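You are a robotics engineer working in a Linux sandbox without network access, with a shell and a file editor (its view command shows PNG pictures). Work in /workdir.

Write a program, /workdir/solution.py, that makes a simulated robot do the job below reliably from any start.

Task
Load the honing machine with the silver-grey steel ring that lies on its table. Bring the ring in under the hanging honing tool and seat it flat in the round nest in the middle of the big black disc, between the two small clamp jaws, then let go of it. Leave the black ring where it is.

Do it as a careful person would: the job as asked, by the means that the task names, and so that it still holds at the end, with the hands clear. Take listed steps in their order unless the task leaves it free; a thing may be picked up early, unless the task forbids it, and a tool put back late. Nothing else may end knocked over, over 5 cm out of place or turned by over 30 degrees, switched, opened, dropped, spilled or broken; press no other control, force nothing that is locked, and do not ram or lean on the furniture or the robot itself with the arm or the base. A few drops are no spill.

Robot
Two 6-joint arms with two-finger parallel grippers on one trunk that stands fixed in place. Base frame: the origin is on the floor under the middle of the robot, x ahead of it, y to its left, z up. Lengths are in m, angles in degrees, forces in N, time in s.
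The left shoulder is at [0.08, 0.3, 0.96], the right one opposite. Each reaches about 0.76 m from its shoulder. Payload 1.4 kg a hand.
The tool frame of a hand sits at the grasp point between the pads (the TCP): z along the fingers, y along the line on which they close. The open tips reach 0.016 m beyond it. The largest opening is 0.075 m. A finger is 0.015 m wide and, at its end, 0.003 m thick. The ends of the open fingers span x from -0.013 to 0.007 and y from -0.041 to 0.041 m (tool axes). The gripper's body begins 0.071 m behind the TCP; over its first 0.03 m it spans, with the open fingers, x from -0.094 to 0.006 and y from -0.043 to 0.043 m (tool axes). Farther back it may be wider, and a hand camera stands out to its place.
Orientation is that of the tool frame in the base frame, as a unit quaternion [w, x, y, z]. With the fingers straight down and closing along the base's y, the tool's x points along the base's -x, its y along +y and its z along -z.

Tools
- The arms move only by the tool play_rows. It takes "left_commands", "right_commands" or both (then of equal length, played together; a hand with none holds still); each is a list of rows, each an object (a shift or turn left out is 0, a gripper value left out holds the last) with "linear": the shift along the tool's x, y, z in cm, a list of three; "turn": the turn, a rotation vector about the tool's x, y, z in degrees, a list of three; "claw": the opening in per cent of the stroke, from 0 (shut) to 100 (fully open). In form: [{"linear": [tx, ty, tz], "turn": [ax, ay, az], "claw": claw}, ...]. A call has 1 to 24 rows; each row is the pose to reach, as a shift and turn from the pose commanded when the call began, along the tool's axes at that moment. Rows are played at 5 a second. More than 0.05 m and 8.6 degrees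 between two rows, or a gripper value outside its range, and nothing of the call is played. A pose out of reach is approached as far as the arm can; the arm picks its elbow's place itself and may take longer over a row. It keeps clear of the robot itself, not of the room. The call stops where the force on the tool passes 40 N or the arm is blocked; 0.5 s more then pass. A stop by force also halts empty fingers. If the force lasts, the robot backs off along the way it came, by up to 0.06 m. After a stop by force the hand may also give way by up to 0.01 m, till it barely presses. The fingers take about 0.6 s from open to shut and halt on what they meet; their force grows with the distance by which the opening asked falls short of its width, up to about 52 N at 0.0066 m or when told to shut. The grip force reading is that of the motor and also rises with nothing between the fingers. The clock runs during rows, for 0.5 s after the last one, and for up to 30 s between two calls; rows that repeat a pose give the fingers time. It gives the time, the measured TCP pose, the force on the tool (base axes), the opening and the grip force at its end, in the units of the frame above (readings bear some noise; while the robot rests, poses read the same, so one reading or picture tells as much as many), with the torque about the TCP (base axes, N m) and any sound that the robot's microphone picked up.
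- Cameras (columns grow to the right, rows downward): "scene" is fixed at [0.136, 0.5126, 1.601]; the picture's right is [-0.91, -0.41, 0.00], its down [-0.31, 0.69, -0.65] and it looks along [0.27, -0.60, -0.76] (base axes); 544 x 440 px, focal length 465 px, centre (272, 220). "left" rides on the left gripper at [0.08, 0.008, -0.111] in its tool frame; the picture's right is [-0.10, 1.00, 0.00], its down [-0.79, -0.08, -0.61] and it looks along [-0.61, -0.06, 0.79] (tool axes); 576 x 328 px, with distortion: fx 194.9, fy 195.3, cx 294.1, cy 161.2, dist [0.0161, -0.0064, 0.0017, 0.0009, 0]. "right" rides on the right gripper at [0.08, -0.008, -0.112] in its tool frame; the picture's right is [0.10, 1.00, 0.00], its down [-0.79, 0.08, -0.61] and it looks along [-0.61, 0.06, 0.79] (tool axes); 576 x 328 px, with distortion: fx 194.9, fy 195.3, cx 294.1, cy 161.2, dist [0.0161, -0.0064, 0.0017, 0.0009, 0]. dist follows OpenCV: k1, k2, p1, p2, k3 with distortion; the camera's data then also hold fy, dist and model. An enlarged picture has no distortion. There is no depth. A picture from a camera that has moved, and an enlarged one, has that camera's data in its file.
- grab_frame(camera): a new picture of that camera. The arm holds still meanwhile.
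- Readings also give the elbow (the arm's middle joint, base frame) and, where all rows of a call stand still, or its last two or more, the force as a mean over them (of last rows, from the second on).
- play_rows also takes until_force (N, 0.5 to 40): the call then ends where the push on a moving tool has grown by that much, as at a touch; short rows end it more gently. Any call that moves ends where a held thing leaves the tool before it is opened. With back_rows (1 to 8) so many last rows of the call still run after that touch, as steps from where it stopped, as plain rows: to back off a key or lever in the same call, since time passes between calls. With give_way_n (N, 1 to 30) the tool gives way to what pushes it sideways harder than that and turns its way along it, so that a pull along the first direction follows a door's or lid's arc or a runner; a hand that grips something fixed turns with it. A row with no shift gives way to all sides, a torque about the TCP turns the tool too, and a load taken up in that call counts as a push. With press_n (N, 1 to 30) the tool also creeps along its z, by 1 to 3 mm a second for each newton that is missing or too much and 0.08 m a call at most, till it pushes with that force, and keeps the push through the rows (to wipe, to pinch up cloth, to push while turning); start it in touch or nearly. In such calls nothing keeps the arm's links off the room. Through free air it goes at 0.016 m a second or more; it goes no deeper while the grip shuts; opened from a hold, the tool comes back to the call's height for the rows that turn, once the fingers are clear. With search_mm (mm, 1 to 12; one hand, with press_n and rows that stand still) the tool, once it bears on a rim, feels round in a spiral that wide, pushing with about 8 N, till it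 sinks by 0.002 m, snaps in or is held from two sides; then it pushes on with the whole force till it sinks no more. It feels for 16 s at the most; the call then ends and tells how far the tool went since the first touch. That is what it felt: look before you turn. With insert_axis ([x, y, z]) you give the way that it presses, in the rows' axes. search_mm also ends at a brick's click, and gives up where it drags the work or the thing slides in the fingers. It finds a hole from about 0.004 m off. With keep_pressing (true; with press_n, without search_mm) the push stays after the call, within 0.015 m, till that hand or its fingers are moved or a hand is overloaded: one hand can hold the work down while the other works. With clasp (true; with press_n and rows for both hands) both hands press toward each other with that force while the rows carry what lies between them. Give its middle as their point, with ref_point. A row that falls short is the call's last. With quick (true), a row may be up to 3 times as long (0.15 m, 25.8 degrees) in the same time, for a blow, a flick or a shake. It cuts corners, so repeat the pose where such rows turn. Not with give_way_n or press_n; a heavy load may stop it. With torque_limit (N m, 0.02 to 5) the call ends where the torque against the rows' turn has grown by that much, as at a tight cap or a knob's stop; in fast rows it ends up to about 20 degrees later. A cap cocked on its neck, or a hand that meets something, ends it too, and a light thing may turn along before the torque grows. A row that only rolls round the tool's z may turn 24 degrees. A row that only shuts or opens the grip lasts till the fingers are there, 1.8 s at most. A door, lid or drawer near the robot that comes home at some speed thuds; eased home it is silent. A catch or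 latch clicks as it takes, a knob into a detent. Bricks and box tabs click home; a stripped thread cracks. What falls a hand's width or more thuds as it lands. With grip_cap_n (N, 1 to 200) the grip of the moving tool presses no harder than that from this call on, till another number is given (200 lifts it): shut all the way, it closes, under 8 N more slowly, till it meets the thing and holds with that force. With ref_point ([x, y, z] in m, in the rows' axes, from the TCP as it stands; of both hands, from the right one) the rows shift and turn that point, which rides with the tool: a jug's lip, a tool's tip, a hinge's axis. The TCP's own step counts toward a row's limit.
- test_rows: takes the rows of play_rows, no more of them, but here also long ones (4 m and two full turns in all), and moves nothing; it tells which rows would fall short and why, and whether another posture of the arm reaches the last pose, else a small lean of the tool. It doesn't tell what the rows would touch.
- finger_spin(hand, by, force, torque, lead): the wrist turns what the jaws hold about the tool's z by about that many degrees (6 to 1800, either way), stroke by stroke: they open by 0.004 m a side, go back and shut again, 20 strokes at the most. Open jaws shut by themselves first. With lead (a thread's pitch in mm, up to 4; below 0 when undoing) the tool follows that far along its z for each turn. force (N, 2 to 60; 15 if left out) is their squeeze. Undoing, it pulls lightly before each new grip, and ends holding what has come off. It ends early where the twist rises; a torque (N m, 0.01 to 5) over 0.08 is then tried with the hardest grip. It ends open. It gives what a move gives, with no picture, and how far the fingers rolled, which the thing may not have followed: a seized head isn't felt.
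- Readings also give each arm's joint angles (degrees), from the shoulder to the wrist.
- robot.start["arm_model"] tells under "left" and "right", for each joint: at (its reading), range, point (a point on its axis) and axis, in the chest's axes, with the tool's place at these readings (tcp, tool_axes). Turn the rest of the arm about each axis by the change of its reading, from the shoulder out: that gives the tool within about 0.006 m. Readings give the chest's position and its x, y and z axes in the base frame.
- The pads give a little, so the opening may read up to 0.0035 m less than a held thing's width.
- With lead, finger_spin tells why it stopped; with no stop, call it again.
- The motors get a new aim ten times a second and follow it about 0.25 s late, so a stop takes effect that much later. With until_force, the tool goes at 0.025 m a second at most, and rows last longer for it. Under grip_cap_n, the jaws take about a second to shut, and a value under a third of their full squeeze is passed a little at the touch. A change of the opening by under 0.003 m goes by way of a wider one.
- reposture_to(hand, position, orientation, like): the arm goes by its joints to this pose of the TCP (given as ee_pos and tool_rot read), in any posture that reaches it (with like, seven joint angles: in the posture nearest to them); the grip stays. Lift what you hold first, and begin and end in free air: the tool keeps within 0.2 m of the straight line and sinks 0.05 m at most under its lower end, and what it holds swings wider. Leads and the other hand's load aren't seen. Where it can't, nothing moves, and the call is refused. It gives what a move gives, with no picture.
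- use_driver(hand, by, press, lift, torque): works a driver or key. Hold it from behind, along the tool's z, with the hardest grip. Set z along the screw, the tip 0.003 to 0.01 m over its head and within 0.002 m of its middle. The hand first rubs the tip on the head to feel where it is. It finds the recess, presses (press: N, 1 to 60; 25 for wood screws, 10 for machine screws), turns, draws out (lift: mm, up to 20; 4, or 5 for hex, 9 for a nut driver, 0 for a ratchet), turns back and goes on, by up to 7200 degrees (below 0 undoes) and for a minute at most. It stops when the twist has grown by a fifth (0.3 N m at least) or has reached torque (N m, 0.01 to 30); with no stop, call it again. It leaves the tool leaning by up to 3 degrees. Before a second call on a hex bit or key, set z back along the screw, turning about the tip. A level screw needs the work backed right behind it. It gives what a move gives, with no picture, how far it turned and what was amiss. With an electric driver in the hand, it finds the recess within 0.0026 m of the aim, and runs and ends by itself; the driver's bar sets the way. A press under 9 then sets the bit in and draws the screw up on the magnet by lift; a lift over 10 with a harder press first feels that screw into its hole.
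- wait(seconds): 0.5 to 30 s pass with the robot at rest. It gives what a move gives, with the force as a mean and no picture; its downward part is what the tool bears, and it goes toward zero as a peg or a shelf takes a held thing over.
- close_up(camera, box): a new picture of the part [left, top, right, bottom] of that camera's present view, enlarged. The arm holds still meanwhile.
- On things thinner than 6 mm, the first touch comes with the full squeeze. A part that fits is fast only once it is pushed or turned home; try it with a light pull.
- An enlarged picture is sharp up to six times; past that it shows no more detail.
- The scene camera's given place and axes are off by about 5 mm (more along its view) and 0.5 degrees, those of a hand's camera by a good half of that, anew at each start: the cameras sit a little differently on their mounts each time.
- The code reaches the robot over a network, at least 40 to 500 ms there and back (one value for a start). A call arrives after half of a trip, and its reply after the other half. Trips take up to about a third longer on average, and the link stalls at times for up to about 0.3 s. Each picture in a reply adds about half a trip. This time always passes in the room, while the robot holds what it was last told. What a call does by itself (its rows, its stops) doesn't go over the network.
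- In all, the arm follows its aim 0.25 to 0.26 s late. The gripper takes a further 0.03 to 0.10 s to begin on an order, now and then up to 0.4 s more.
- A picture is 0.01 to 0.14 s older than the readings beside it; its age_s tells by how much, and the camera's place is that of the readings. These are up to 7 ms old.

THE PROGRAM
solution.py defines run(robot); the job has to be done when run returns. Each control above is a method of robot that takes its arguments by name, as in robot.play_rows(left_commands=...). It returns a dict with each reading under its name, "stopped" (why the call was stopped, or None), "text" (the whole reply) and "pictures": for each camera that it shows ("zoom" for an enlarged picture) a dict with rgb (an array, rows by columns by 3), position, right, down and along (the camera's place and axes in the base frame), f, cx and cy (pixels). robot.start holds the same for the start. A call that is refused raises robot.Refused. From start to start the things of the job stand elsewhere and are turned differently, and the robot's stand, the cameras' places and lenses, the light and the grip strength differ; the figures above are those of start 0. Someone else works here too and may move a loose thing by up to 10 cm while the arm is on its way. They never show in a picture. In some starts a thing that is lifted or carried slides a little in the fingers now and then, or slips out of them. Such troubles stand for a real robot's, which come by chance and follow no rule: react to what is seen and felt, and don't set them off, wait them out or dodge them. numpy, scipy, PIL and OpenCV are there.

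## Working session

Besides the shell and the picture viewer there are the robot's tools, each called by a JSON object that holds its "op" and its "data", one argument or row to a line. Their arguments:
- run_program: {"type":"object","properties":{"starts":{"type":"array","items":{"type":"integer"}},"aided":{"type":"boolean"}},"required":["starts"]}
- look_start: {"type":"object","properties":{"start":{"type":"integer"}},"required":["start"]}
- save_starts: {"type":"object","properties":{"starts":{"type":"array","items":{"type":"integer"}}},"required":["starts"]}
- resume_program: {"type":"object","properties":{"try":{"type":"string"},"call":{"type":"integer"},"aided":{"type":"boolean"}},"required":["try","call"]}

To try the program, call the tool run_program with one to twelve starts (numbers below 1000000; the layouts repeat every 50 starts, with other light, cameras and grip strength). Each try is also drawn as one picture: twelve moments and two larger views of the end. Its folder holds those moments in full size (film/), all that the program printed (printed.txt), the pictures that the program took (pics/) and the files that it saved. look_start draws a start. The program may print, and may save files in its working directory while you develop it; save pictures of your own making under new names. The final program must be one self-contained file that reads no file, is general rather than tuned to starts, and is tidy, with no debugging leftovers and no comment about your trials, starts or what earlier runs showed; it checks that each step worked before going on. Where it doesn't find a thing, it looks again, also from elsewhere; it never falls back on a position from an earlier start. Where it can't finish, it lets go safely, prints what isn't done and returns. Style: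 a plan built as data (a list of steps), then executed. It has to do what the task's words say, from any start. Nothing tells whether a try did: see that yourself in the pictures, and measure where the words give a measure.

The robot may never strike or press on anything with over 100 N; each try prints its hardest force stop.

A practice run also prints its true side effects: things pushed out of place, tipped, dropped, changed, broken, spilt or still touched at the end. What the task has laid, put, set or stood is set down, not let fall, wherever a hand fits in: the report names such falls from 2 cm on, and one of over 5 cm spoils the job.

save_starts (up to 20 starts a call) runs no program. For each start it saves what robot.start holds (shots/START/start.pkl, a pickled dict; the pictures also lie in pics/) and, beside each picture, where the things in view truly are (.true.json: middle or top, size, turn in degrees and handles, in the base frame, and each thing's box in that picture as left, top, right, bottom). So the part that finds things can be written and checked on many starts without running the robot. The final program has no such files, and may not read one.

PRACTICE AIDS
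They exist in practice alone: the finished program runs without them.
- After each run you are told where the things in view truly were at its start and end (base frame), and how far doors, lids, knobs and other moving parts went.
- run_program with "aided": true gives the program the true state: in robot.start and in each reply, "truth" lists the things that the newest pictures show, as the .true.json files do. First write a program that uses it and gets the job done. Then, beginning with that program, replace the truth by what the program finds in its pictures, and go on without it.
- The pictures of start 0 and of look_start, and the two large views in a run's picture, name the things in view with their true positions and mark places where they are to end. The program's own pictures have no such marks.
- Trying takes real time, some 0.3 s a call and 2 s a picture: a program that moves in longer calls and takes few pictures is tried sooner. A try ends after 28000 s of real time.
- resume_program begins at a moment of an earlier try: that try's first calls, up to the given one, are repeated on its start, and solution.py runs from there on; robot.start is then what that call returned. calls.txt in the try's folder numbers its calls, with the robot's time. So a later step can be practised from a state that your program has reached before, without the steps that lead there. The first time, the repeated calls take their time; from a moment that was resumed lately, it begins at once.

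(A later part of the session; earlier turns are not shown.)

```bash
cd /workdir; cat runs/031_start40/exp.txt
```

```text
reset [-0.85 -0.43 -4.2 ] 28mm 5.5deg 
  all 0 [-1.   -0.52 -4.31] 30mm 5.8deg
  all 1 [-1.15 -0.71 -4.32] 33mm 6.2deg
  all 2 [-1.31 -0.9  -4.13] 35mm 6.4deg
  all 3 [-1.36 -0.99 -4.24] 37mm 6.6deg
  all 4 [-1.51 -1.18 -4.05] 39mm 6.8deg
  all 5 [-1.66 -1.27 -4.16] 42mm 7.2deg
  all 6 stopped in row 1 (left hand): the arm was blocked; the 
reset [-1.15 -1.13 -3.6 ] 34mm 6.0deg 
  all5 0 [-1.3  -1.22 -3.91] 37mm 6.5deg
  all5 1 [-1.45 -1.31 -4.12] 40mm 6.9deg
  all5 2 [-1.51 -1.4  -3.93] 41mm 6.9deg
  all5 3 [-1.66 -1.49 -4.14] 44mm 7.3deg
  all5 4 [-1.81 -1.58 -4.15] 46mm 7.6deg
  all5 5 [-1.96 -1.67 -4.06] 47mm 7.7deg
  all5 6 [-2.11 -1.66 -4.17] 49mm 8.0deg
  all5 7 [-2.26 -1.75 -4.38] 52mm 8.4deg
  all5 8 stopped in row 5 (left hand): the arm was blocked; the 
reset [-1.35 -0.53 -3.8 ] 32mm 5.7deg 
  wrist 0 [-1.35 -0.53 -3.91] 32mm 5.8deg
  wrist 1 [-1.35 -0.53 -4.02] 32mm 5.9deg
  wrist 2 [-1.35 -0.83 -3.93] 35mm 6.1deg
  wrist 3 [-1.35 -0.83 -4.04] 35mm 6.2deg
  wrist 4 [-1.35 -0.83 -4.15] 35mm 6.3deg
  wrist 5 [-1.35 -0.93 -4.06] 36mm 6.4deg
  wrist 6 [-1.35 -0.93 -4.17] 36mm 6.5deg
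  wrist 7 [-1.35 -0.93 -4.28] 37mm 6.6deg
  wrist 8 [-1.35 -0.93 -4.39] 37mm 6.7deg
  wrist 9 [-1.35 -0.93 -4.6 ] 38mm 6.9deg
  wrist 10 [-1.35 -1.03 -4.11] 37mm 6.5deg
  wrist 11 [-1.35 -1.03 -4.22] 37mm 6.6deg
  wrist 12 [-1.35 -1.03 -4.33] 38mm 6.7deg
  wrist 13 [-1.35 -1.03 -4.44] 38mm 6.8deg
reset [-1.25 -1.23 -3.  ] 33mm 5.6deg 
  arm 0 [-1.4  -1.32 -3.4 ] 37mm 6.2deg
  arm 1 [-1.45 -1.41 -3.7 ] 39mm 6.6deg
  arm 2 [-1.61 -1.5  -4.  ] 43mm 7.2deg
  arm 3 [-1.76 -1.49 -4.  ] 44mm 7.3deg
  arm 4 [-1.91 -1.58 -4.  ] 46mm 7.5deg
  arm 5 [-2.06 -1.27 -4.2 ] 46mm 7.6deg
  arm 6 [-2.21 -1.36 -4.3 ] 48mm 7.9deg
  arm 7 [-2.36 -1.45 -4.1 ] 49mm 8.0deg
  arm 8 stopped in row 2 (left hand): the arm was blocked; the 
reset [-1.15 -1.33 -3.5 ] 35mm 6.0deg 
  peak 3 [-0.75 -0.93 -4.  ] 30mm 5.8deg
reset [-0.75 -0.93 -3.6 ] 29mm 5.4deg 
  peak 8 [-0.65 -0.83 -3.8 ] 28mm 5.3deg
reset [-0.65 -0.93 -3.6 ] 28mm 5.2deg 
  peak 16 [-0.65 -0.93 -3.8 ] 29mm 5.4deg
```

```bash
cd /workdir && ls && cat build.sh && wc -l src/*.py && cat src/c_arm.py
```

```text
F.pkl
S.pkl
build.sh
dev.py
drops.py
e1.py
e2.py
e3.py
explib.py
fits.pkl
geo.py
good_v2.py
good_v3.py
kin.py
last.py
m1.png
m2.png
mont.py
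parts.py
pics
runs
shots
solution.py
src
src_v1
src_v2
start0
summ.py
t1.py
t10.py
t11.py
t12.py
t13.py
t14.py
t15.py
t16.py
t17.py
t18.py
t2.py
t3.py
t4.py
t5.py
t6.py
t7.py
t8.py
t9.py
vis.py
xl.py
#!/bin/sh
cd /workdir
if [ "$1" = final ]; then cat src/[a-y]_*.py > solution.py; else cat src/[a-z]_*.py > solution.py; fi
python3 -c "import solution"
  292 src/a_vision.py
  110 src/b_things.py
  187 src/c_arm.py
  416 src/d_job.py
  116 src/z_debug.py
 1121 total
# ----------------------------------------------------------------------------------------- the arm

OPEN, LOOSE, SHUT = 0.075, 0.068, 0.045  # openings of the fingers
RING_WEIGHT = 3.77  # N


def eased(count):
    return (1 - np.cos(np.linspace(0, np.pi, count + 1)[1:])) / 2


class Arm:
    """One arm with its hand camera.

    The joints are soft, so each is aimed past its goal by what load and friction will take off.
    The hand's axes are read a few degrees wrong; twist holds what the camera has shown of that.
    """

    JOINTS = [0, 1, 3, 4, 5, 6]
    SHOULDER, ELBOW, WRIST = 1, 2, [3, 4]
    STIFFNESS = np.radians([80.0, 80.0, 80.0, 10.0, 10.0, 10.0])  # N m per degree
    STRAIGHTEST = 26.0  # the elbow's angle; straighter than this, the arm follows badly
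    BEND = np.array([0.0, -0.5, 1.0, -0.5, 0.0, 0.0])  # bends the elbow and hardly moves the hand

    def __init__(self, robot, side):
        self.robot, self.side = robot, side
        model, chest = robot.start["arm_model"][side], np.array(robot.start["chest position"])
        self.home = np.array(model["at"])[self.JOINTS]
        self.pivots = np.array(model["point"])[self.JOINTS] + chest
        self.hinges = unit(np.array(model["axis"])[self.JOINTS])
        self.least, self.most = (np.array(model["range"])[self.JOINTS] + [3, -3]).T
        self.least[self.ELBOW] = self.STRAIGHTEST
        self.home_pose = Pose(model["tcp"] + chest, turn(turn_of(np.array(model["tool_axes"]).T)))
        self.aim, self.trim, self.load, self.in_step = self.home.copy(), np.zeros(6), 0.0, True
        self.twist, self.mount_error = Pose(), Pose()
        self.take(robot.start)
        self.lens = View(robot.start["pictures"][side])
        self.mount = self.pose.inverse() @ self.lens.camera

    def take(self, reply):
        w, x, y, z = reply[f"{self.side}_tool_rot"]
        self.read = Pose(reply[f"{self.side}_ee_pos"], Rotation.from_quat([x, y, z, w]).as_matrix())
        self.joints = np.array(reply[f"{self.side}_joint angles"])[self.JOINTS]
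        self.opening = reply[f"{self.side}_grip_width"]

    @property
    def pose(self):
        return self.read @ self.twist

    def forward(self, joints, point=(0, 0, 0)):
        """The tool's pose at these joint angles, and how a point of it moves and turns with each joint."""
        link, hinges, pivots = Pose(), [], []
        for pivot, hinge, angle in zip(self.pivots, self.hinges, joints - self.home):
            hinges.append(link.axes @ hinge)
            pivots.append(link.outward(pivot))
            axes = turn(hinge * angle)
            link = link @ Pose(pivot - axes @ pivot, axes)
        pose = link @ self.home_pose @ self.twist
        return pose, np.radians(np.c_[np.cross(hinges, pose.outward(point) - pivots), np.degrees(hinges)].T)

    def solve(self, goal, joints, firmness=0.001):
        """Joint angles for a pose. Beyond reach, a degree of the axes weighs as much as firmness in m."""
        joints, weights = np.array(joints), np.repeat([1.0, firmness], 3)
        for _ in range(60):
            pose, jac = self.forward(joints)
            miss = weights * np.r_[goal.place - pose.place, turn_of(goal.axes @ pose.axes.T)]
            jac = jac * weights[:, None]
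            step = np.linalg.lstsq(jac, miss, rcond=1e-4)[0]
            free = np.where(step < 0, joints > self.least, joints < self.most)
            step = np.linalg.lstsq(jac * free, miss, rcond=1e-4)[0]
            joints = (joints + step / max(1.0, np.abs(step).max() / 15)).clip(self.least, self.most)
            if np.abs(step).max() < 0.01:
                break
        return joints

    def shoulder_turn(self, joints, rise):
        """The turn of the shoulder alone that raises the hand by so much."""
        return np.eye(6)[self.SHOULDER] * rise / self.forward(joints)[1][2, self.SHOULDER]

    def heading(self, place):
        """The yaw in which the arm stretches out towards a place."""
        return bearing(place - self.pivots[0])

    def spare_reach(self, goal):
        """How much farther than this pose the arm can reach, up to 0.03 m."""
        beyond = goal.shifted(0.03 * unit((goal.place - self.pivots[0]) * [1, 1, 0]))
        reached = self.forward(self.solve(beyond, self.joints, firmness=0.05))[0]
        return 0.03 - np.linalg.norm(beyond.place - reached.place)

    def points(self, opening):
        """Points all over the hand, in the tool frame."""
        finger = np.vstack([np.linspace(a, b, 5) for edge in FINGER_EDGES for a, b in zip(edge, edge[1:])])
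        finger = finger / 1000 + [0, opening / 2, 0]
        case = self.mount.outward(np.array(CAMERA_CASE) / 1000)
        return np.vstack([finger, finger * [1, -1, 1], np.array(BODY) / 1000, case])

    def rest_aim(self, joints, load):
        """The aim that holds the joints at these angles under this share of the ring's weight."""
        rise = np.degrees(self.forward(joints, (0, 0, 0.011))[1][2])
        return joints + self.trim + load * RING_WEIGHT * rise / self.STIFFNESS

    def friction(self, joints):
        """The angles by which the joints trail their aims; the shoulder's grows as the arm stretches."""
        return np.array([0.22, 1.2 - joints[self.ELBOW] / 230, 0.45, 0.55, 0.35, 0.33])

    def command(self, aim):
        """The pose, as the robot reckons it, that aims the joints at these angles."""
        return self.forward(aim)[0] @ self.twist.inverse()

    def play(self, aims, opening=None):
        """Send the joints through these aims; tells why the arm was stopped, if it was."""
        claw = {} if opening is None else {"claw": 100 * opening / OPEN}
        spaced = []
        for a, b in zip([self.aim, *aims], aims):
            spaced += list(np.linspace(a, b, 2 + int(self.forward(a)[0].steps_to(self.forward(b)[0], 0.045, 7.5)))[1:])
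        for first in range(0, len(spaced), 24):
            batch = spaced[first:first + 24]
            origin, *poses = (self.command(aim) for aim in [self.aim, *batch])
            rows = [{"linear": (100 * origin.inward(pose.place)).tolist(),
                     "turn": turn_of(origin.axes.T @ pose.axes).tolist(), **claw} for pose in poses]
            reply = self.robot.play_rows(**{f"{self.side}_commands": rows})
            self.take(reply)
            self.aim = batch[-1]
            if reply["stopped"] or "out of reach" in reply["text"]:
                self.aim, self.in_step = self.joints, False
                return reply["stopped"] or "out of reach"
        return None

    def get_in_step(self):
        """Rows count from the robot's last command, which is only roughly known after a stop: set it anew."""
        if not self.in_step:
            self.in_step, self.trim = True, np.zeros(6)
            pose = self.command(self.aim)
            x, y, z, w = Rotation.from_matrix(pose.axes).as_quat().tolist()
            self.take(self.robot.reposture_to(hand=self.side, position=pose.place.tolist(), orientation=[w, x, y, z],
                                              like=np.insert(self.aim, 2, 0.0).tolist()))

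    def follow(self, path, load, touching):
        """Take the joints along a path while the load changes evenly, and learn from what they miss."""
        previous, aims, friction = self.joints, [], self.friction(path[-1])
        lead = (self.aim - self.rest_aim(previous, self.load)).clip(-friction, friction)
        for joints, share in zip(path, eased(len(path))):
            lead = (np.where(joints == previous, 0.7, 1.0) * lead + 4 * (joints - previous)).clip(-friction, friction)
            aim = self.rest_aim(joints, self.load + share * (load - self.load)) + lead
            aims.append(aim + self.BEND * max(0.0, self.STRAIGHTEST - 2 - aim[self.ELBOW]))
            previous = joints
        self.load = load
        stopped = self.play(aims + aims[-1:] * 2)
        if not stopped and not touching:
            self.trim = (self.trim + 0.4 * (previous - self.joints)).clip(-0.6 * friction, 0.6 * friction)
        return stopped

    def move(self, goal, pace=0.025, load=None, touching=False):
        """Go straight to a pose, at up to pace per row, ending with this share of the ring's weight."""
        start, load = self.pose, self.load if load is None else load
        path = [self.joints]
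        for share in eased(2 + int(1.6 * start.steps_to(goal, pace, 6))):
            path.append(self.solve(start.towards(goal, share), path[-1]))
        return self.follow(path[1:], load, touching)

    def nudge(self, change=0.0, load=None, touching=False):
        """Turn some joints a little while the others rest, so that their friction cannot jolt the hand."""
        path = [self.joints + share * change for share in eased(4 + int(2 * np.abs(change).max()))]
        return self.follow(path, self.load if load is None else load, touching)

    def set_fingers(self, opening):
        return self.play([self.aim] * 4, opening)

    def rest(self):
        self.take(self.robot.wait(seconds=0.5))

    def look(self, points=None):
        """A picture from the hand's camera, enlarged round the points if any are given."""
        if points is None:
            view = View(self.robot.grab_frame(camera=self.side)["pictures"][self.side])
        else:
            self.lens.camera = self.pose @ self.mount_error @ self.mount
            view = View(self.robot.close_up(camera=self.side, box=self.lens.box_round(points))["pictures"]["zoom"])
        view.camera = self.pose @ self.mount_error @ self.read.inverse() @ view.camera
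        return view

    def square_up(self, seen):
        """Twist the hand's axes so that a thing just seen stands square; gives the move of all that was seen."""
        before = self.pose
        self.twist = Pose(axes=self.read.axes.T @ seen.axes.T @ before.axes)
        return self.pose @ before.inverse()
```

```bash
cd /workdir && cat src/d_job.py
```

```text
# ----------------------------------------------------------------------------------------- the job

NEST_HEIGHT, NEST_AREA = 0.89, ((0.45, 0.95), (-0.35, 0.35))  # where to search, in the base frame
LOOKOUTS = [(-0.28, 0.0, 0.10, 38), (-0.26, -0.12, 0.14, 30), (-0.26, 0.12, 0.14, 30)]  # the hand's x, y, z, slant
APPROACH = [(0.070, 0.020, 0.006), (0.048, 0.005, 0.003)]  # over and behind the grip; how far off the ring may be
BEFORE = np.array([-0.095, 0.0, 0.022])  # the carried ring's place before it goes under the tool
HOVER = 0.019  # its height while it is centred
SHELF = -0.206  # the x at which it is set down between the disc and the table's lip
SILVER = 0.25  # the least brightness of the silver ring, as a share of the table's
RING_FOUND, NEST_FOUND = 0.44, 0.47  # the least support of a fit
SHORT = 0.0007  # the ring is aimed this much short, as a touch from below pushes the hand outwards
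AFRESH = "free the hand"


class Setback(Exception):
    """A step did not work; the job goes on from the step named."""

    def __init__(self, what, resume=AFRESH):
        super().__init__(what)
        self.resume = resume


def tightness(margin):
    return np.exp(-margin / 0.003)


class Job:
    """What is known so far, and the steps.

    machine and ring are poses as the hand's camera last saw them, grip is the hand's pose to take the ring,
    held is the ring's pose in the hand, and seat is where the ring is to end, in the machine's frame.
    """

    def __init__(self, robot):
        self.robot = robot
        self.arms = {side: Arm(robot, side) for side in ("left", "right")}
        self.arm = self.machine = self.ring = self.grip = self.held = self.seat = None
        self.others, self.regrips = [], 0

    # Choosing poses

    def facing(self, place, share=1.0):
        """A level pose at a place of the machine, turned by this share of the arm's heading there."""
        return Pose(place, turn([0, 0, share * self.arm.heading(self.machine.outward(place))]))

    def room_at(self, hands, opening, drums=()):
        points = self.arm.points(opening)
        return room(np.vstack([hand.outward(points) for hand in hands]), [*self.others, *drums])

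    def best_seat(self, held, leans=range(-4, 5)):
        """The ring's pose in the nest that leaves the hand the most room and reach, and how awkward it is."""
        options = []
        for lean, share in product(leans, (1.0, 0.7, 0.4)):
            seat = self.facing([0, 0, 0], share) @ Pose(axes=turn([0, lean, 0]))
            hand = seat @ held.inverse()
            space = self.room_at([hand.shifted(z * UP) for z in (0.003, HOVER + 0.005)], LOOSE)
            reach = self.arm.spare_reach(self.machine @ hand)
            options.append((seat, tightness(space) + tightness(reach) + (lean / 4) ** 2))
        return min(options, key=lambda option: option[1])

    def best_grip(self):
        """The hand's pose to take the ring: one that also suits the nest, if the ring's place allows it."""
        reach = self.arm.spare_reach(self.machine @ self.facing([0, 0, 0]) @ hold(64, 0))
        past = np.clip(reach - 0.008, -0.004, 0.002)
        ring = self.machine.inverse() @ self.ring
        heading, options = self.arm.heading(self.ring.place), []
        for slant in (*range(20, 60, 4), *range(60, 67), 70, 74):
            awkward = min(self.best_seat(hold(slant, past).inverse(), leans=[0])[1], 4 + abs(slant - 63) / 50)
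            for swing in range(-60, 61, 10):
                across = turn([0, 0, heading + swing])[:, 1]
                hand = pinched(ring, across) @ hold(slant, past)
                way = [approach(hand, over, behind) for over, behind, _ in APPROACH]
                space = self.room_at([hand, *way], OPEN, [NEST_DRUM])
                cost = awkward + tightness(space - 0.002) + (6 * across @ ring.axes[:, 2]) ** 2
                options.append((cost + ((swing + 0.3 * heading) / 80) ** 2, space, self.machine @ hand))
        for _, space, hand in sorted(options, key=lambda option: option[0]):
            if space > -0.004 and self.arm.spare_reach(hand) > -0.003:
                return hand
        raise Setback("there is no room to grip the ring")

    def judge_hold(self, awkward):
        barely_held = self.held.inward(TIP)[2] > RING.top - 0.002 and self.regrips < 2
        if awkward or barely_held:
            self.regrips += 1
            raise Setback("the ring has to be gripped anew")

    # Looking

    def overviews(self):
        """Views of the whole machine, each with the heights at which its camera may take the nest to be."""
        yield View(self.robot.grab_frame(camera="scene")["pictures"]["scene"]), [NEST_HEIGHT]
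        for arm in self.arms.values():
            place = arm.home_pose.place + 0.15 * UP
            arm.move(Pose(place, hand_axes(bearing(np.mean(NEST_AREA, axis=1) - place[:2]), 35)))
            yield arm.look(), NEST_HEIGHT + np.arange(-0.04, 0.041, 0.008)

    def adopt(self, machine, view):
        """Take over the machine's pose as seen in this view, with the hand's axes set by it."""
        correction = self.arm.square_up(machine)
        self.machine, view.camera = Pose(correction.outward(machine.place)), correction @ view.camera

    def see_nest(self, view, spread, ring):
        """Find the nest in a close view, partly hidden by the ring; tells whether it was found."""
        tries = [(self.machine, spread, 1 + 150 * spread)]
        tries += [(self.machine.shifted(rise * UP), 0.004 + spread, 2) for rise in (0, 0.012, -0.012)]
        machine, support = best_fit(view, NEST, tries, [(RING, ring)])
        if support > NEST_FOUND:
            self.adopt(machine, view)
        return support > NEST_FOUND

    def see_hold(self, view, trust):
        """Find the ring in the fingers, where it may have slid; tells whether it was found.

        Small sideways changes are mostly error of the fit, so they are taken over only by the share trust.
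        """
        hand = self.arm.pose
        guess = hand @ self.held
        tries = [(guess, 0.002, 2), (guess, 0.005, 5), (guess.shifted(-0.007 * UP), 0.004, 8)]
        ring, support = best_fit(view, RING, tries, [(NEST, self.machine)])
        if support > RING_FOUND:
            seen = pinched(hand.inverse() @ ring, np.array([0.0, 1.0, 0.0]))
            change = (seen.inward(TIP) - self.held.inward(TIP)) * [1, 1, 0]
            self.held = seen @ Pose((1 - trust) * change) if np.linalg.norm(change) < 0.003 else seen
        return support > RING_FOUND

    def see_ring_and_nest(self, spread):
        """Look at the held ring and the nest in one picture; gives the ring in the machine's frame."""
        for margin in (0.005 + spread, 0.03):
            ring = self.arm.pose @ self.held
            view = self.arm.look(np.vstack([ring.outward(RING.hull(0.008)), self.machine.outward(NEST.hull(margin))]))
            if self.see_hold(view, 0.5) and self.see_nest(view, spread, self.arm.pose @ self.held):
                return self.held_ring()
            self.arm.rest()
        raise Setback("the ring and the nest are not both seen", "lift the ring")

    def see_loose_ring(self, view, tries):
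        """Find the ring in a close view; gives its pose or None, and the support.

        The empty nest looks much like a ring, so a ring on the nest has to hide some of its edges.
        """
        ring, support = best_fit(view, RING, tries, [(NEST, self.machine)])
        if np.hypot(*self.machine.inward(ring.place)[:2]) < NEST.radius:
            whole, unhidden = (fit(view, NEST, self.machine, 0.004, 2, cover)[1] for cover in ((), [(RING, ring)]))
            if whole > max(NEST_FOUND, unhidden - 0.05):
                return None, 0.0
        return ring if support > RING_FOUND else None, support

    def see_silver_ring(self, view):
        """Search a view of the table for the silver ring, and then look closer; gives its pose or None."""
        least = SILVER * table_brightness(view, self.machine)
        rings = lying_rings(view, self.machine)
        dark = [self.machine.inward(ring.place) for ring in rings if brightness(view, ring) < least]
        self.others = [(x, y, RING.radius, TABLE, z + RING.top) for x, y, z in dark]
        groups = [[ring] for ring in rings if brightness(view, ring) >= least]
        groups += [[self.machine @ place for place in places] for places in ODD_PLACES]
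        best, best_support = None, 0.0
        for guesses in groups:
            close = self.arm.look(np.vstack([guess.outward(RING.hull(0.013)) for guess in guesses]))
            ring, support = self.see_loose_ring(close, [(guess, 0.005, 6) for guess in guesses])
            if ring and support > best_support and brightness(close, ring) >= least:
                best, best_support = ring, support
            if best_support > RING_FOUND + 0.08:
                break
        return best

    # Moving

    def gripping(self):
        return abs(self.arm.opening - 2 * RING.radius) < 0.004

    def check(self, stopped):
        if self.held is not None and not self.gripping():
            self.held, self.arm.load = None, 0.0
            raise Setback("the ring has left the fingers")
        if stopped:
            raise Setback(f"the arm was stopped ({stopped})")

    def go(self, goal, within=np.inf, **how):
        """Move the hand to a pose, and correct a few times if it is to come within a distance of it."""
        self.check(self.arm.move(goal, **how))
        for _ in range(3):
            if np.linalg.norm(goal.place - self.arm.pose.place) > within:
                self.check(self.arm.move(goal))

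    def held_ring(self):
        """The held ring's pose in the machine's frame."""
        return self.machine.inverse() @ self.arm.pose @ self.held

    def carry(self, ring, **how):
        """Bring the held ring to a pose in the machine's frame."""
        self.go(self.machine @ ring @ self.held.inverse(), **how)

    def hover(self):
        """The hand's pose from which the shoulder alone lowers the ring into its seat."""
        joints = self.arm.solve(self.machine @ self.seat @ self.held.inverse(), self.arm.joints)
        return self.arm.forward(joints + self.arm.shoulder_turn(joints, HOVER))[0]

    def put_down(self):
        """Set the held ring on a free spot at the front of the table."""
        def freedom(y):
            return min([0.15] + [np.hypot(x - SHELF, other - y) for x, other, *_ in self.others]) - 0.1 * y

        self.lift()
        if self.held_ring().place[0] > BEFORE[0] + 0.01:
            self.carry(Pose(BEFORE, self.held_ring().axes))
        spot = self.facing([SHELF, max(np.linspace(-0.09, 0.09, 7), key=freedom), TABLE], 0.7)
        self.carry(spot.shifted(0.04 * UP), pace=0.02)
        self.carry(spot, pace=0.008, touching=True)
        self.check(self.arm.nudge(load=0.0, touching=True))

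    def back_away(self):
        """Rise a little, so that the low camera clears what lies behind it, and then go back and up."""
        if self.machine.inward(self.arm.pose.place)[2] < 0.04:
            self.check(self.arm.nudge(self.arm.shoulder_turn(self.arm.joints, 0.02)))
        hand = self.arm.pose
        rise = 0.085 - self.machine.inward(hand.place)[2]
        if rise > 0.01:
            self.go(hand.shifted(rise * UP - 0.07 * hand.axes[:, 2] * [1, 1, 0]), pace=0.015)

    # Steps

    def find_nest(self):
        for view, heights in self.overviews():
            score, x, y, z = max((*circle_votes(view, Pose([0, 0, z]), NEST_AREA, NEST_CIRCLES)[0], z) for z in heights)
            nest, support = fit(view, NEST, Pose([x, y, z]), 0.004, 0.3)
            if score > 0.45 and support > 0.4:
                self.machine = Pose(nest.place)
                return
        raise Setback("the nest is not seen", "find the nest")

    def choose_arm(self):
        """Take the nearer arm, and find out from its fingertips how its camera sits."""
        self.arm = arm = self.arms["left" if self.machine.place[1] > 0 else "right"]
        fingers = Fingers(arm.opening, FINGER_OUTLINE)
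        seen, support = fit(arm.look(arm.pose.outward(fingers.starts * [1.3, 1.2, 1.3])), fingers, arm.pose, 0.003, 0)
        if support > 0.5:
            arm.mount_error = Pose(-arm.pose.inward(seen.place))

    def free_hand(self):
        if self.held is not None:
            self.put_down()
            self.held = None
        if self.arm.opening < OPEN - 0.004:
            self.arm.set_fingers(OPEN)
        self.back_away()

    def survey(self):
        aside = 0.03 if self.arm.side == "left" else -0.04
        for x, y, z, slant in LOOKOUTS:
            place = self.machine.outward([x, y + aside, z])
            self.go(Pose(place, hand_axes(bearing(self.machine.place - place), slant)), pace=0.035)
            self.arm.get_in_step()
            view = self.arm.look()
            tries = [(self.machine.shifted(rise * UP), 0.016, 3) for rise in (0.005, -0.01, -0.025, 0.02)]
            machine, support = best_fit(view, NEST_ON_DISC, tries)
            if support < NEST_FOUND:
                continue
            self.adopt(machine, view)
            ring = self.see_silver_ring(view)
            if ring is None:
                continue
            self.ring = Pose(ring.place) if ring.tilt() < 6 else ring
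            if np.linalg.norm(self.machine.inward(ring.place)) < RIM:
                raise Setback("the ring lies in the nest already", "check the seat")
            return
        raise Setback("the silver ring is not seen")

    def line_up(self):
        self.grip = self.best_grip()
        for over, behind, spread in APPROACH:
            self.go(approach(self.grip, over, behind))
            view = self.arm.look(self.ring.outward(RING.hull(2 * spread + 0.005)))
            ring, _ = self.see_loose_ring(view, [(self.ring, spread, 2), (self.ring, 2 * spread, 4)])
            if ring is None:
                raise Setback("the ring is no longer where it was")
            drift = ring.place - self.ring.place
            if np.linalg.norm(drift) < 0.015:  # so little comes from the arm's readings, and holds for the nest too
                self.machine = self.machine.shifted(drift)
            across = turn([0, 0, bearing(self.grip.axes[:, 1])])[:, 0]
            self.grip = pinched(ring, across) @ pinched(self.ring, across).inverse() @ self.grip
            self.ring = ring

    def grip_ring(self):
        self.go(self.grip, within=0.002, pace=0.012)
        self.arm.set_fingers(SHUT)
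        if not self.gripping():
            raise Setback("the fingers missed the ring")
        self.held = pinched(self.arm.pose.inverse() @ self.ring, np.array([0.0, 1.0, 0.0]))

    def lift(self):
        if self.arm.load < 0.9:
            self.check(self.arm.nudge(load=0.9, touching=True))
        ring = self.held_ring()
        self.carry(ring.shifted(min(0.04, 0.02 - ring.place[2]) * UP), load=1.0, pace=0.015, within=0.006)

    def check_hold(self):
        for margin in (0.013, 0.03):
            if self.see_hold(self.arm.look((self.arm.pose @ self.held).outward(RING.hull(margin))), 1.0):
                return self.judge_hold(not 57 < 180 - self.held.tilt() < 71)
            self.arm.rest()
        raise Setback("the ring is not seen in the fingers")

    def bring_before(self):
        self.carry(self.facing(BEFORE, 0.3), pace=0.02)
        self.see_ring_and_nest(0.007)
        self.seat, cost = self.best_seat(self.held)
        self.judge_hold(cost > 3 + self.regrips)

    def bring_under(self):
        ring = self.held_ring()
        if not HOVER - 0.004 < ring.place[2] < HOVER + 0.009:
            self.carry(Pose(BEFORE + [0.01, 0, 0], ring.axes), within=0.005)
        self.go(self.hover(), pace=0.012)

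    def centre(self):
        """Steer with the wrist until lowering by the shoulder will land the ring in the nest."""
        for attempt in range(10):
            ring, joints = self.see_ring_and_nest(0.0015 if attempt else 0.003), self.arm.joints
            motion = self.arm.forward(joints, self.held.place)[1][:3]
            miss = (ring.outward([SHORT, 0, 0]) + motion @ self.arm.shoulder_turn(joints, RIM - ring.place[2]))[:2]
            if ring.place[2] < RIM - 0.003 or np.linalg.norm(miss) < 0.0009 + 0.0001 * attempt:
                return
            landing = motion[:2] - np.outer(motion[:2, Arm.SHOULDER], motion[2]) / motion[2, Arm.SHOULDER]
            change = np.zeros(6)
            change[Arm.WRIST] = np.linalg.solve(landing[:, Arm.WRIST], -miss)
            change[np.abs(change) < 0.2] = 0
            height = ring.place[2] + motion[2] @ change
            if not RIM + 0.003 < height < HOVER + 0.008:
                change += self.arm.shoulder_turn(joints, HOVER - height)
            after = self.machine.inverse() @ self.arm.forward(joints + change)[0] @ self.held
            askew = Pose(axes=self.seat.axes.T @ after.axes).tilt() > 4.5
            cramped = self.room_at([Pose(0.005 * UP, after.axes) @ self.held.inverse()], LOOSE) < -0.001
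            if askew or (cramped and attempt < 6):
                self.go(self.hover())
            else:
                self.check(self.arm.nudge(change))

    def lower(self):
        drop = self.held_ring().place[2] + 0.002
        self.check(self.arm.nudge(self.arm.shoulder_turn(self.arm.joints, -drop), touching=True))
        *aside, height = self.see_ring_and_nest(0.0015).place
        if height > RIM - (0.001 if np.hypot(*aside) < 0.0015 else 0.003):
            raise Setback("the ring has not gone into the nest", "centre the ring over the nest")
        self.check(self.arm.nudge(load=0.0, touching=True))

    def let_go(self):
        self.held = None
        self.arm.set_fingers(LOOSE)
        if self.gripping():
            raise Setback("the fingers have not opened")
        self.back_away()

    def check_seat(self):
        self.go(self.machine @ self.facing([0, 0, 0], 0.7) @ Pose([-0.12, 0, 0.075], hand_axes(0, 50)))
        view = self.arm.look(self.machine.outward(NEST.hull(0.02)))
        if not self.see_nest(view, 0.005, self.machine):
            raise Setback("the nest is not seen from close by")
        tries = [(self.machine, 0.003, 3), (self.machine.shifted(0.005 * UP), 0.005, 7)]
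        self.ring, _ = self.see_loose_ring(view, tries)
        if self.ring is None:
            raise Setback("the ring is not seen in the nest")
        ring = self.machine.inverse() @ self.ring
        if np.hypot(*ring.place[:2]) > 0.004 or ring.place[2] > 0.003 or ring.tilt() > 4:
            self.arm.set_fingers(OPEN)
            raise Setback("the ring does not lie flat in the nest", "line up with the ring")

    def withdraw(self):
        self.go(self.machine @ self.facing([0, 0, 0], 0.7) @ Pose([-0.25, 0, 0.12], hand_axes(0, 40)))


Step = namedtuple("Step", "name action")
PLAN = [Step("find the nest", Job.find_nest),
        Step("choose the arm", Job.choose_arm),
        Step("free the hand", Job.free_hand),
        Step("look over the table", Job.survey),
        Step("line up with the ring", Job.line_up),
        Step("grip the ring", Job.grip_ring),
        Step("lift the ring", Job.lift),
        Step("check the hold", Job.check_hold),
        Step("bring the ring before the nest", Job.bring_before),
        Step("bring the ring under the tool", Job.bring_under),
        Step("centre the ring over the nest", Job.centre),
        Step("lower the ring into the nest", Job.lower),
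        Step("let go", Job.let_go),
        Step("check the seat", Job.check_seat),
        Step("withdraw", Job.withdraw)]
MOST_SETBACKS = 6  # at one step; every third one starts afresh


def give_up(job, undone):
    """Leave the ring lying and the hand clear, and tell what is not done."""
    for _ in range(3 if job.arm else 0):
        try:
            job.free_hand()
            job.withdraw()
            break
        except (Setback, job.robot.Refused) as trouble:
            print(f"letting go: {trouble}")
    print("Not done: " + "; ".join(undone))


def run(robot):
    job, names, setbacks = Job(robot), [step.name for step in PLAN], Counter()
    index = 0
    while index < len(PLAN):
        try:
            PLAN[index].action(job)
            index += 1
        except (Setback, robot.Refused) as setback:
            print(f"{names[index]}: {setback}")
            setbacks[index] += 1
            if setbacks[index] >= MOST_SETBACKS:
                return give_up(job, names[index:])
            resume = getattr(setback, "resume", AFRESH) if setbacks[index] % 3 else AFRESH
            index = names.index(resume) if job.arm else 0
    print("Done: the ring lies flat in the nest.")
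```

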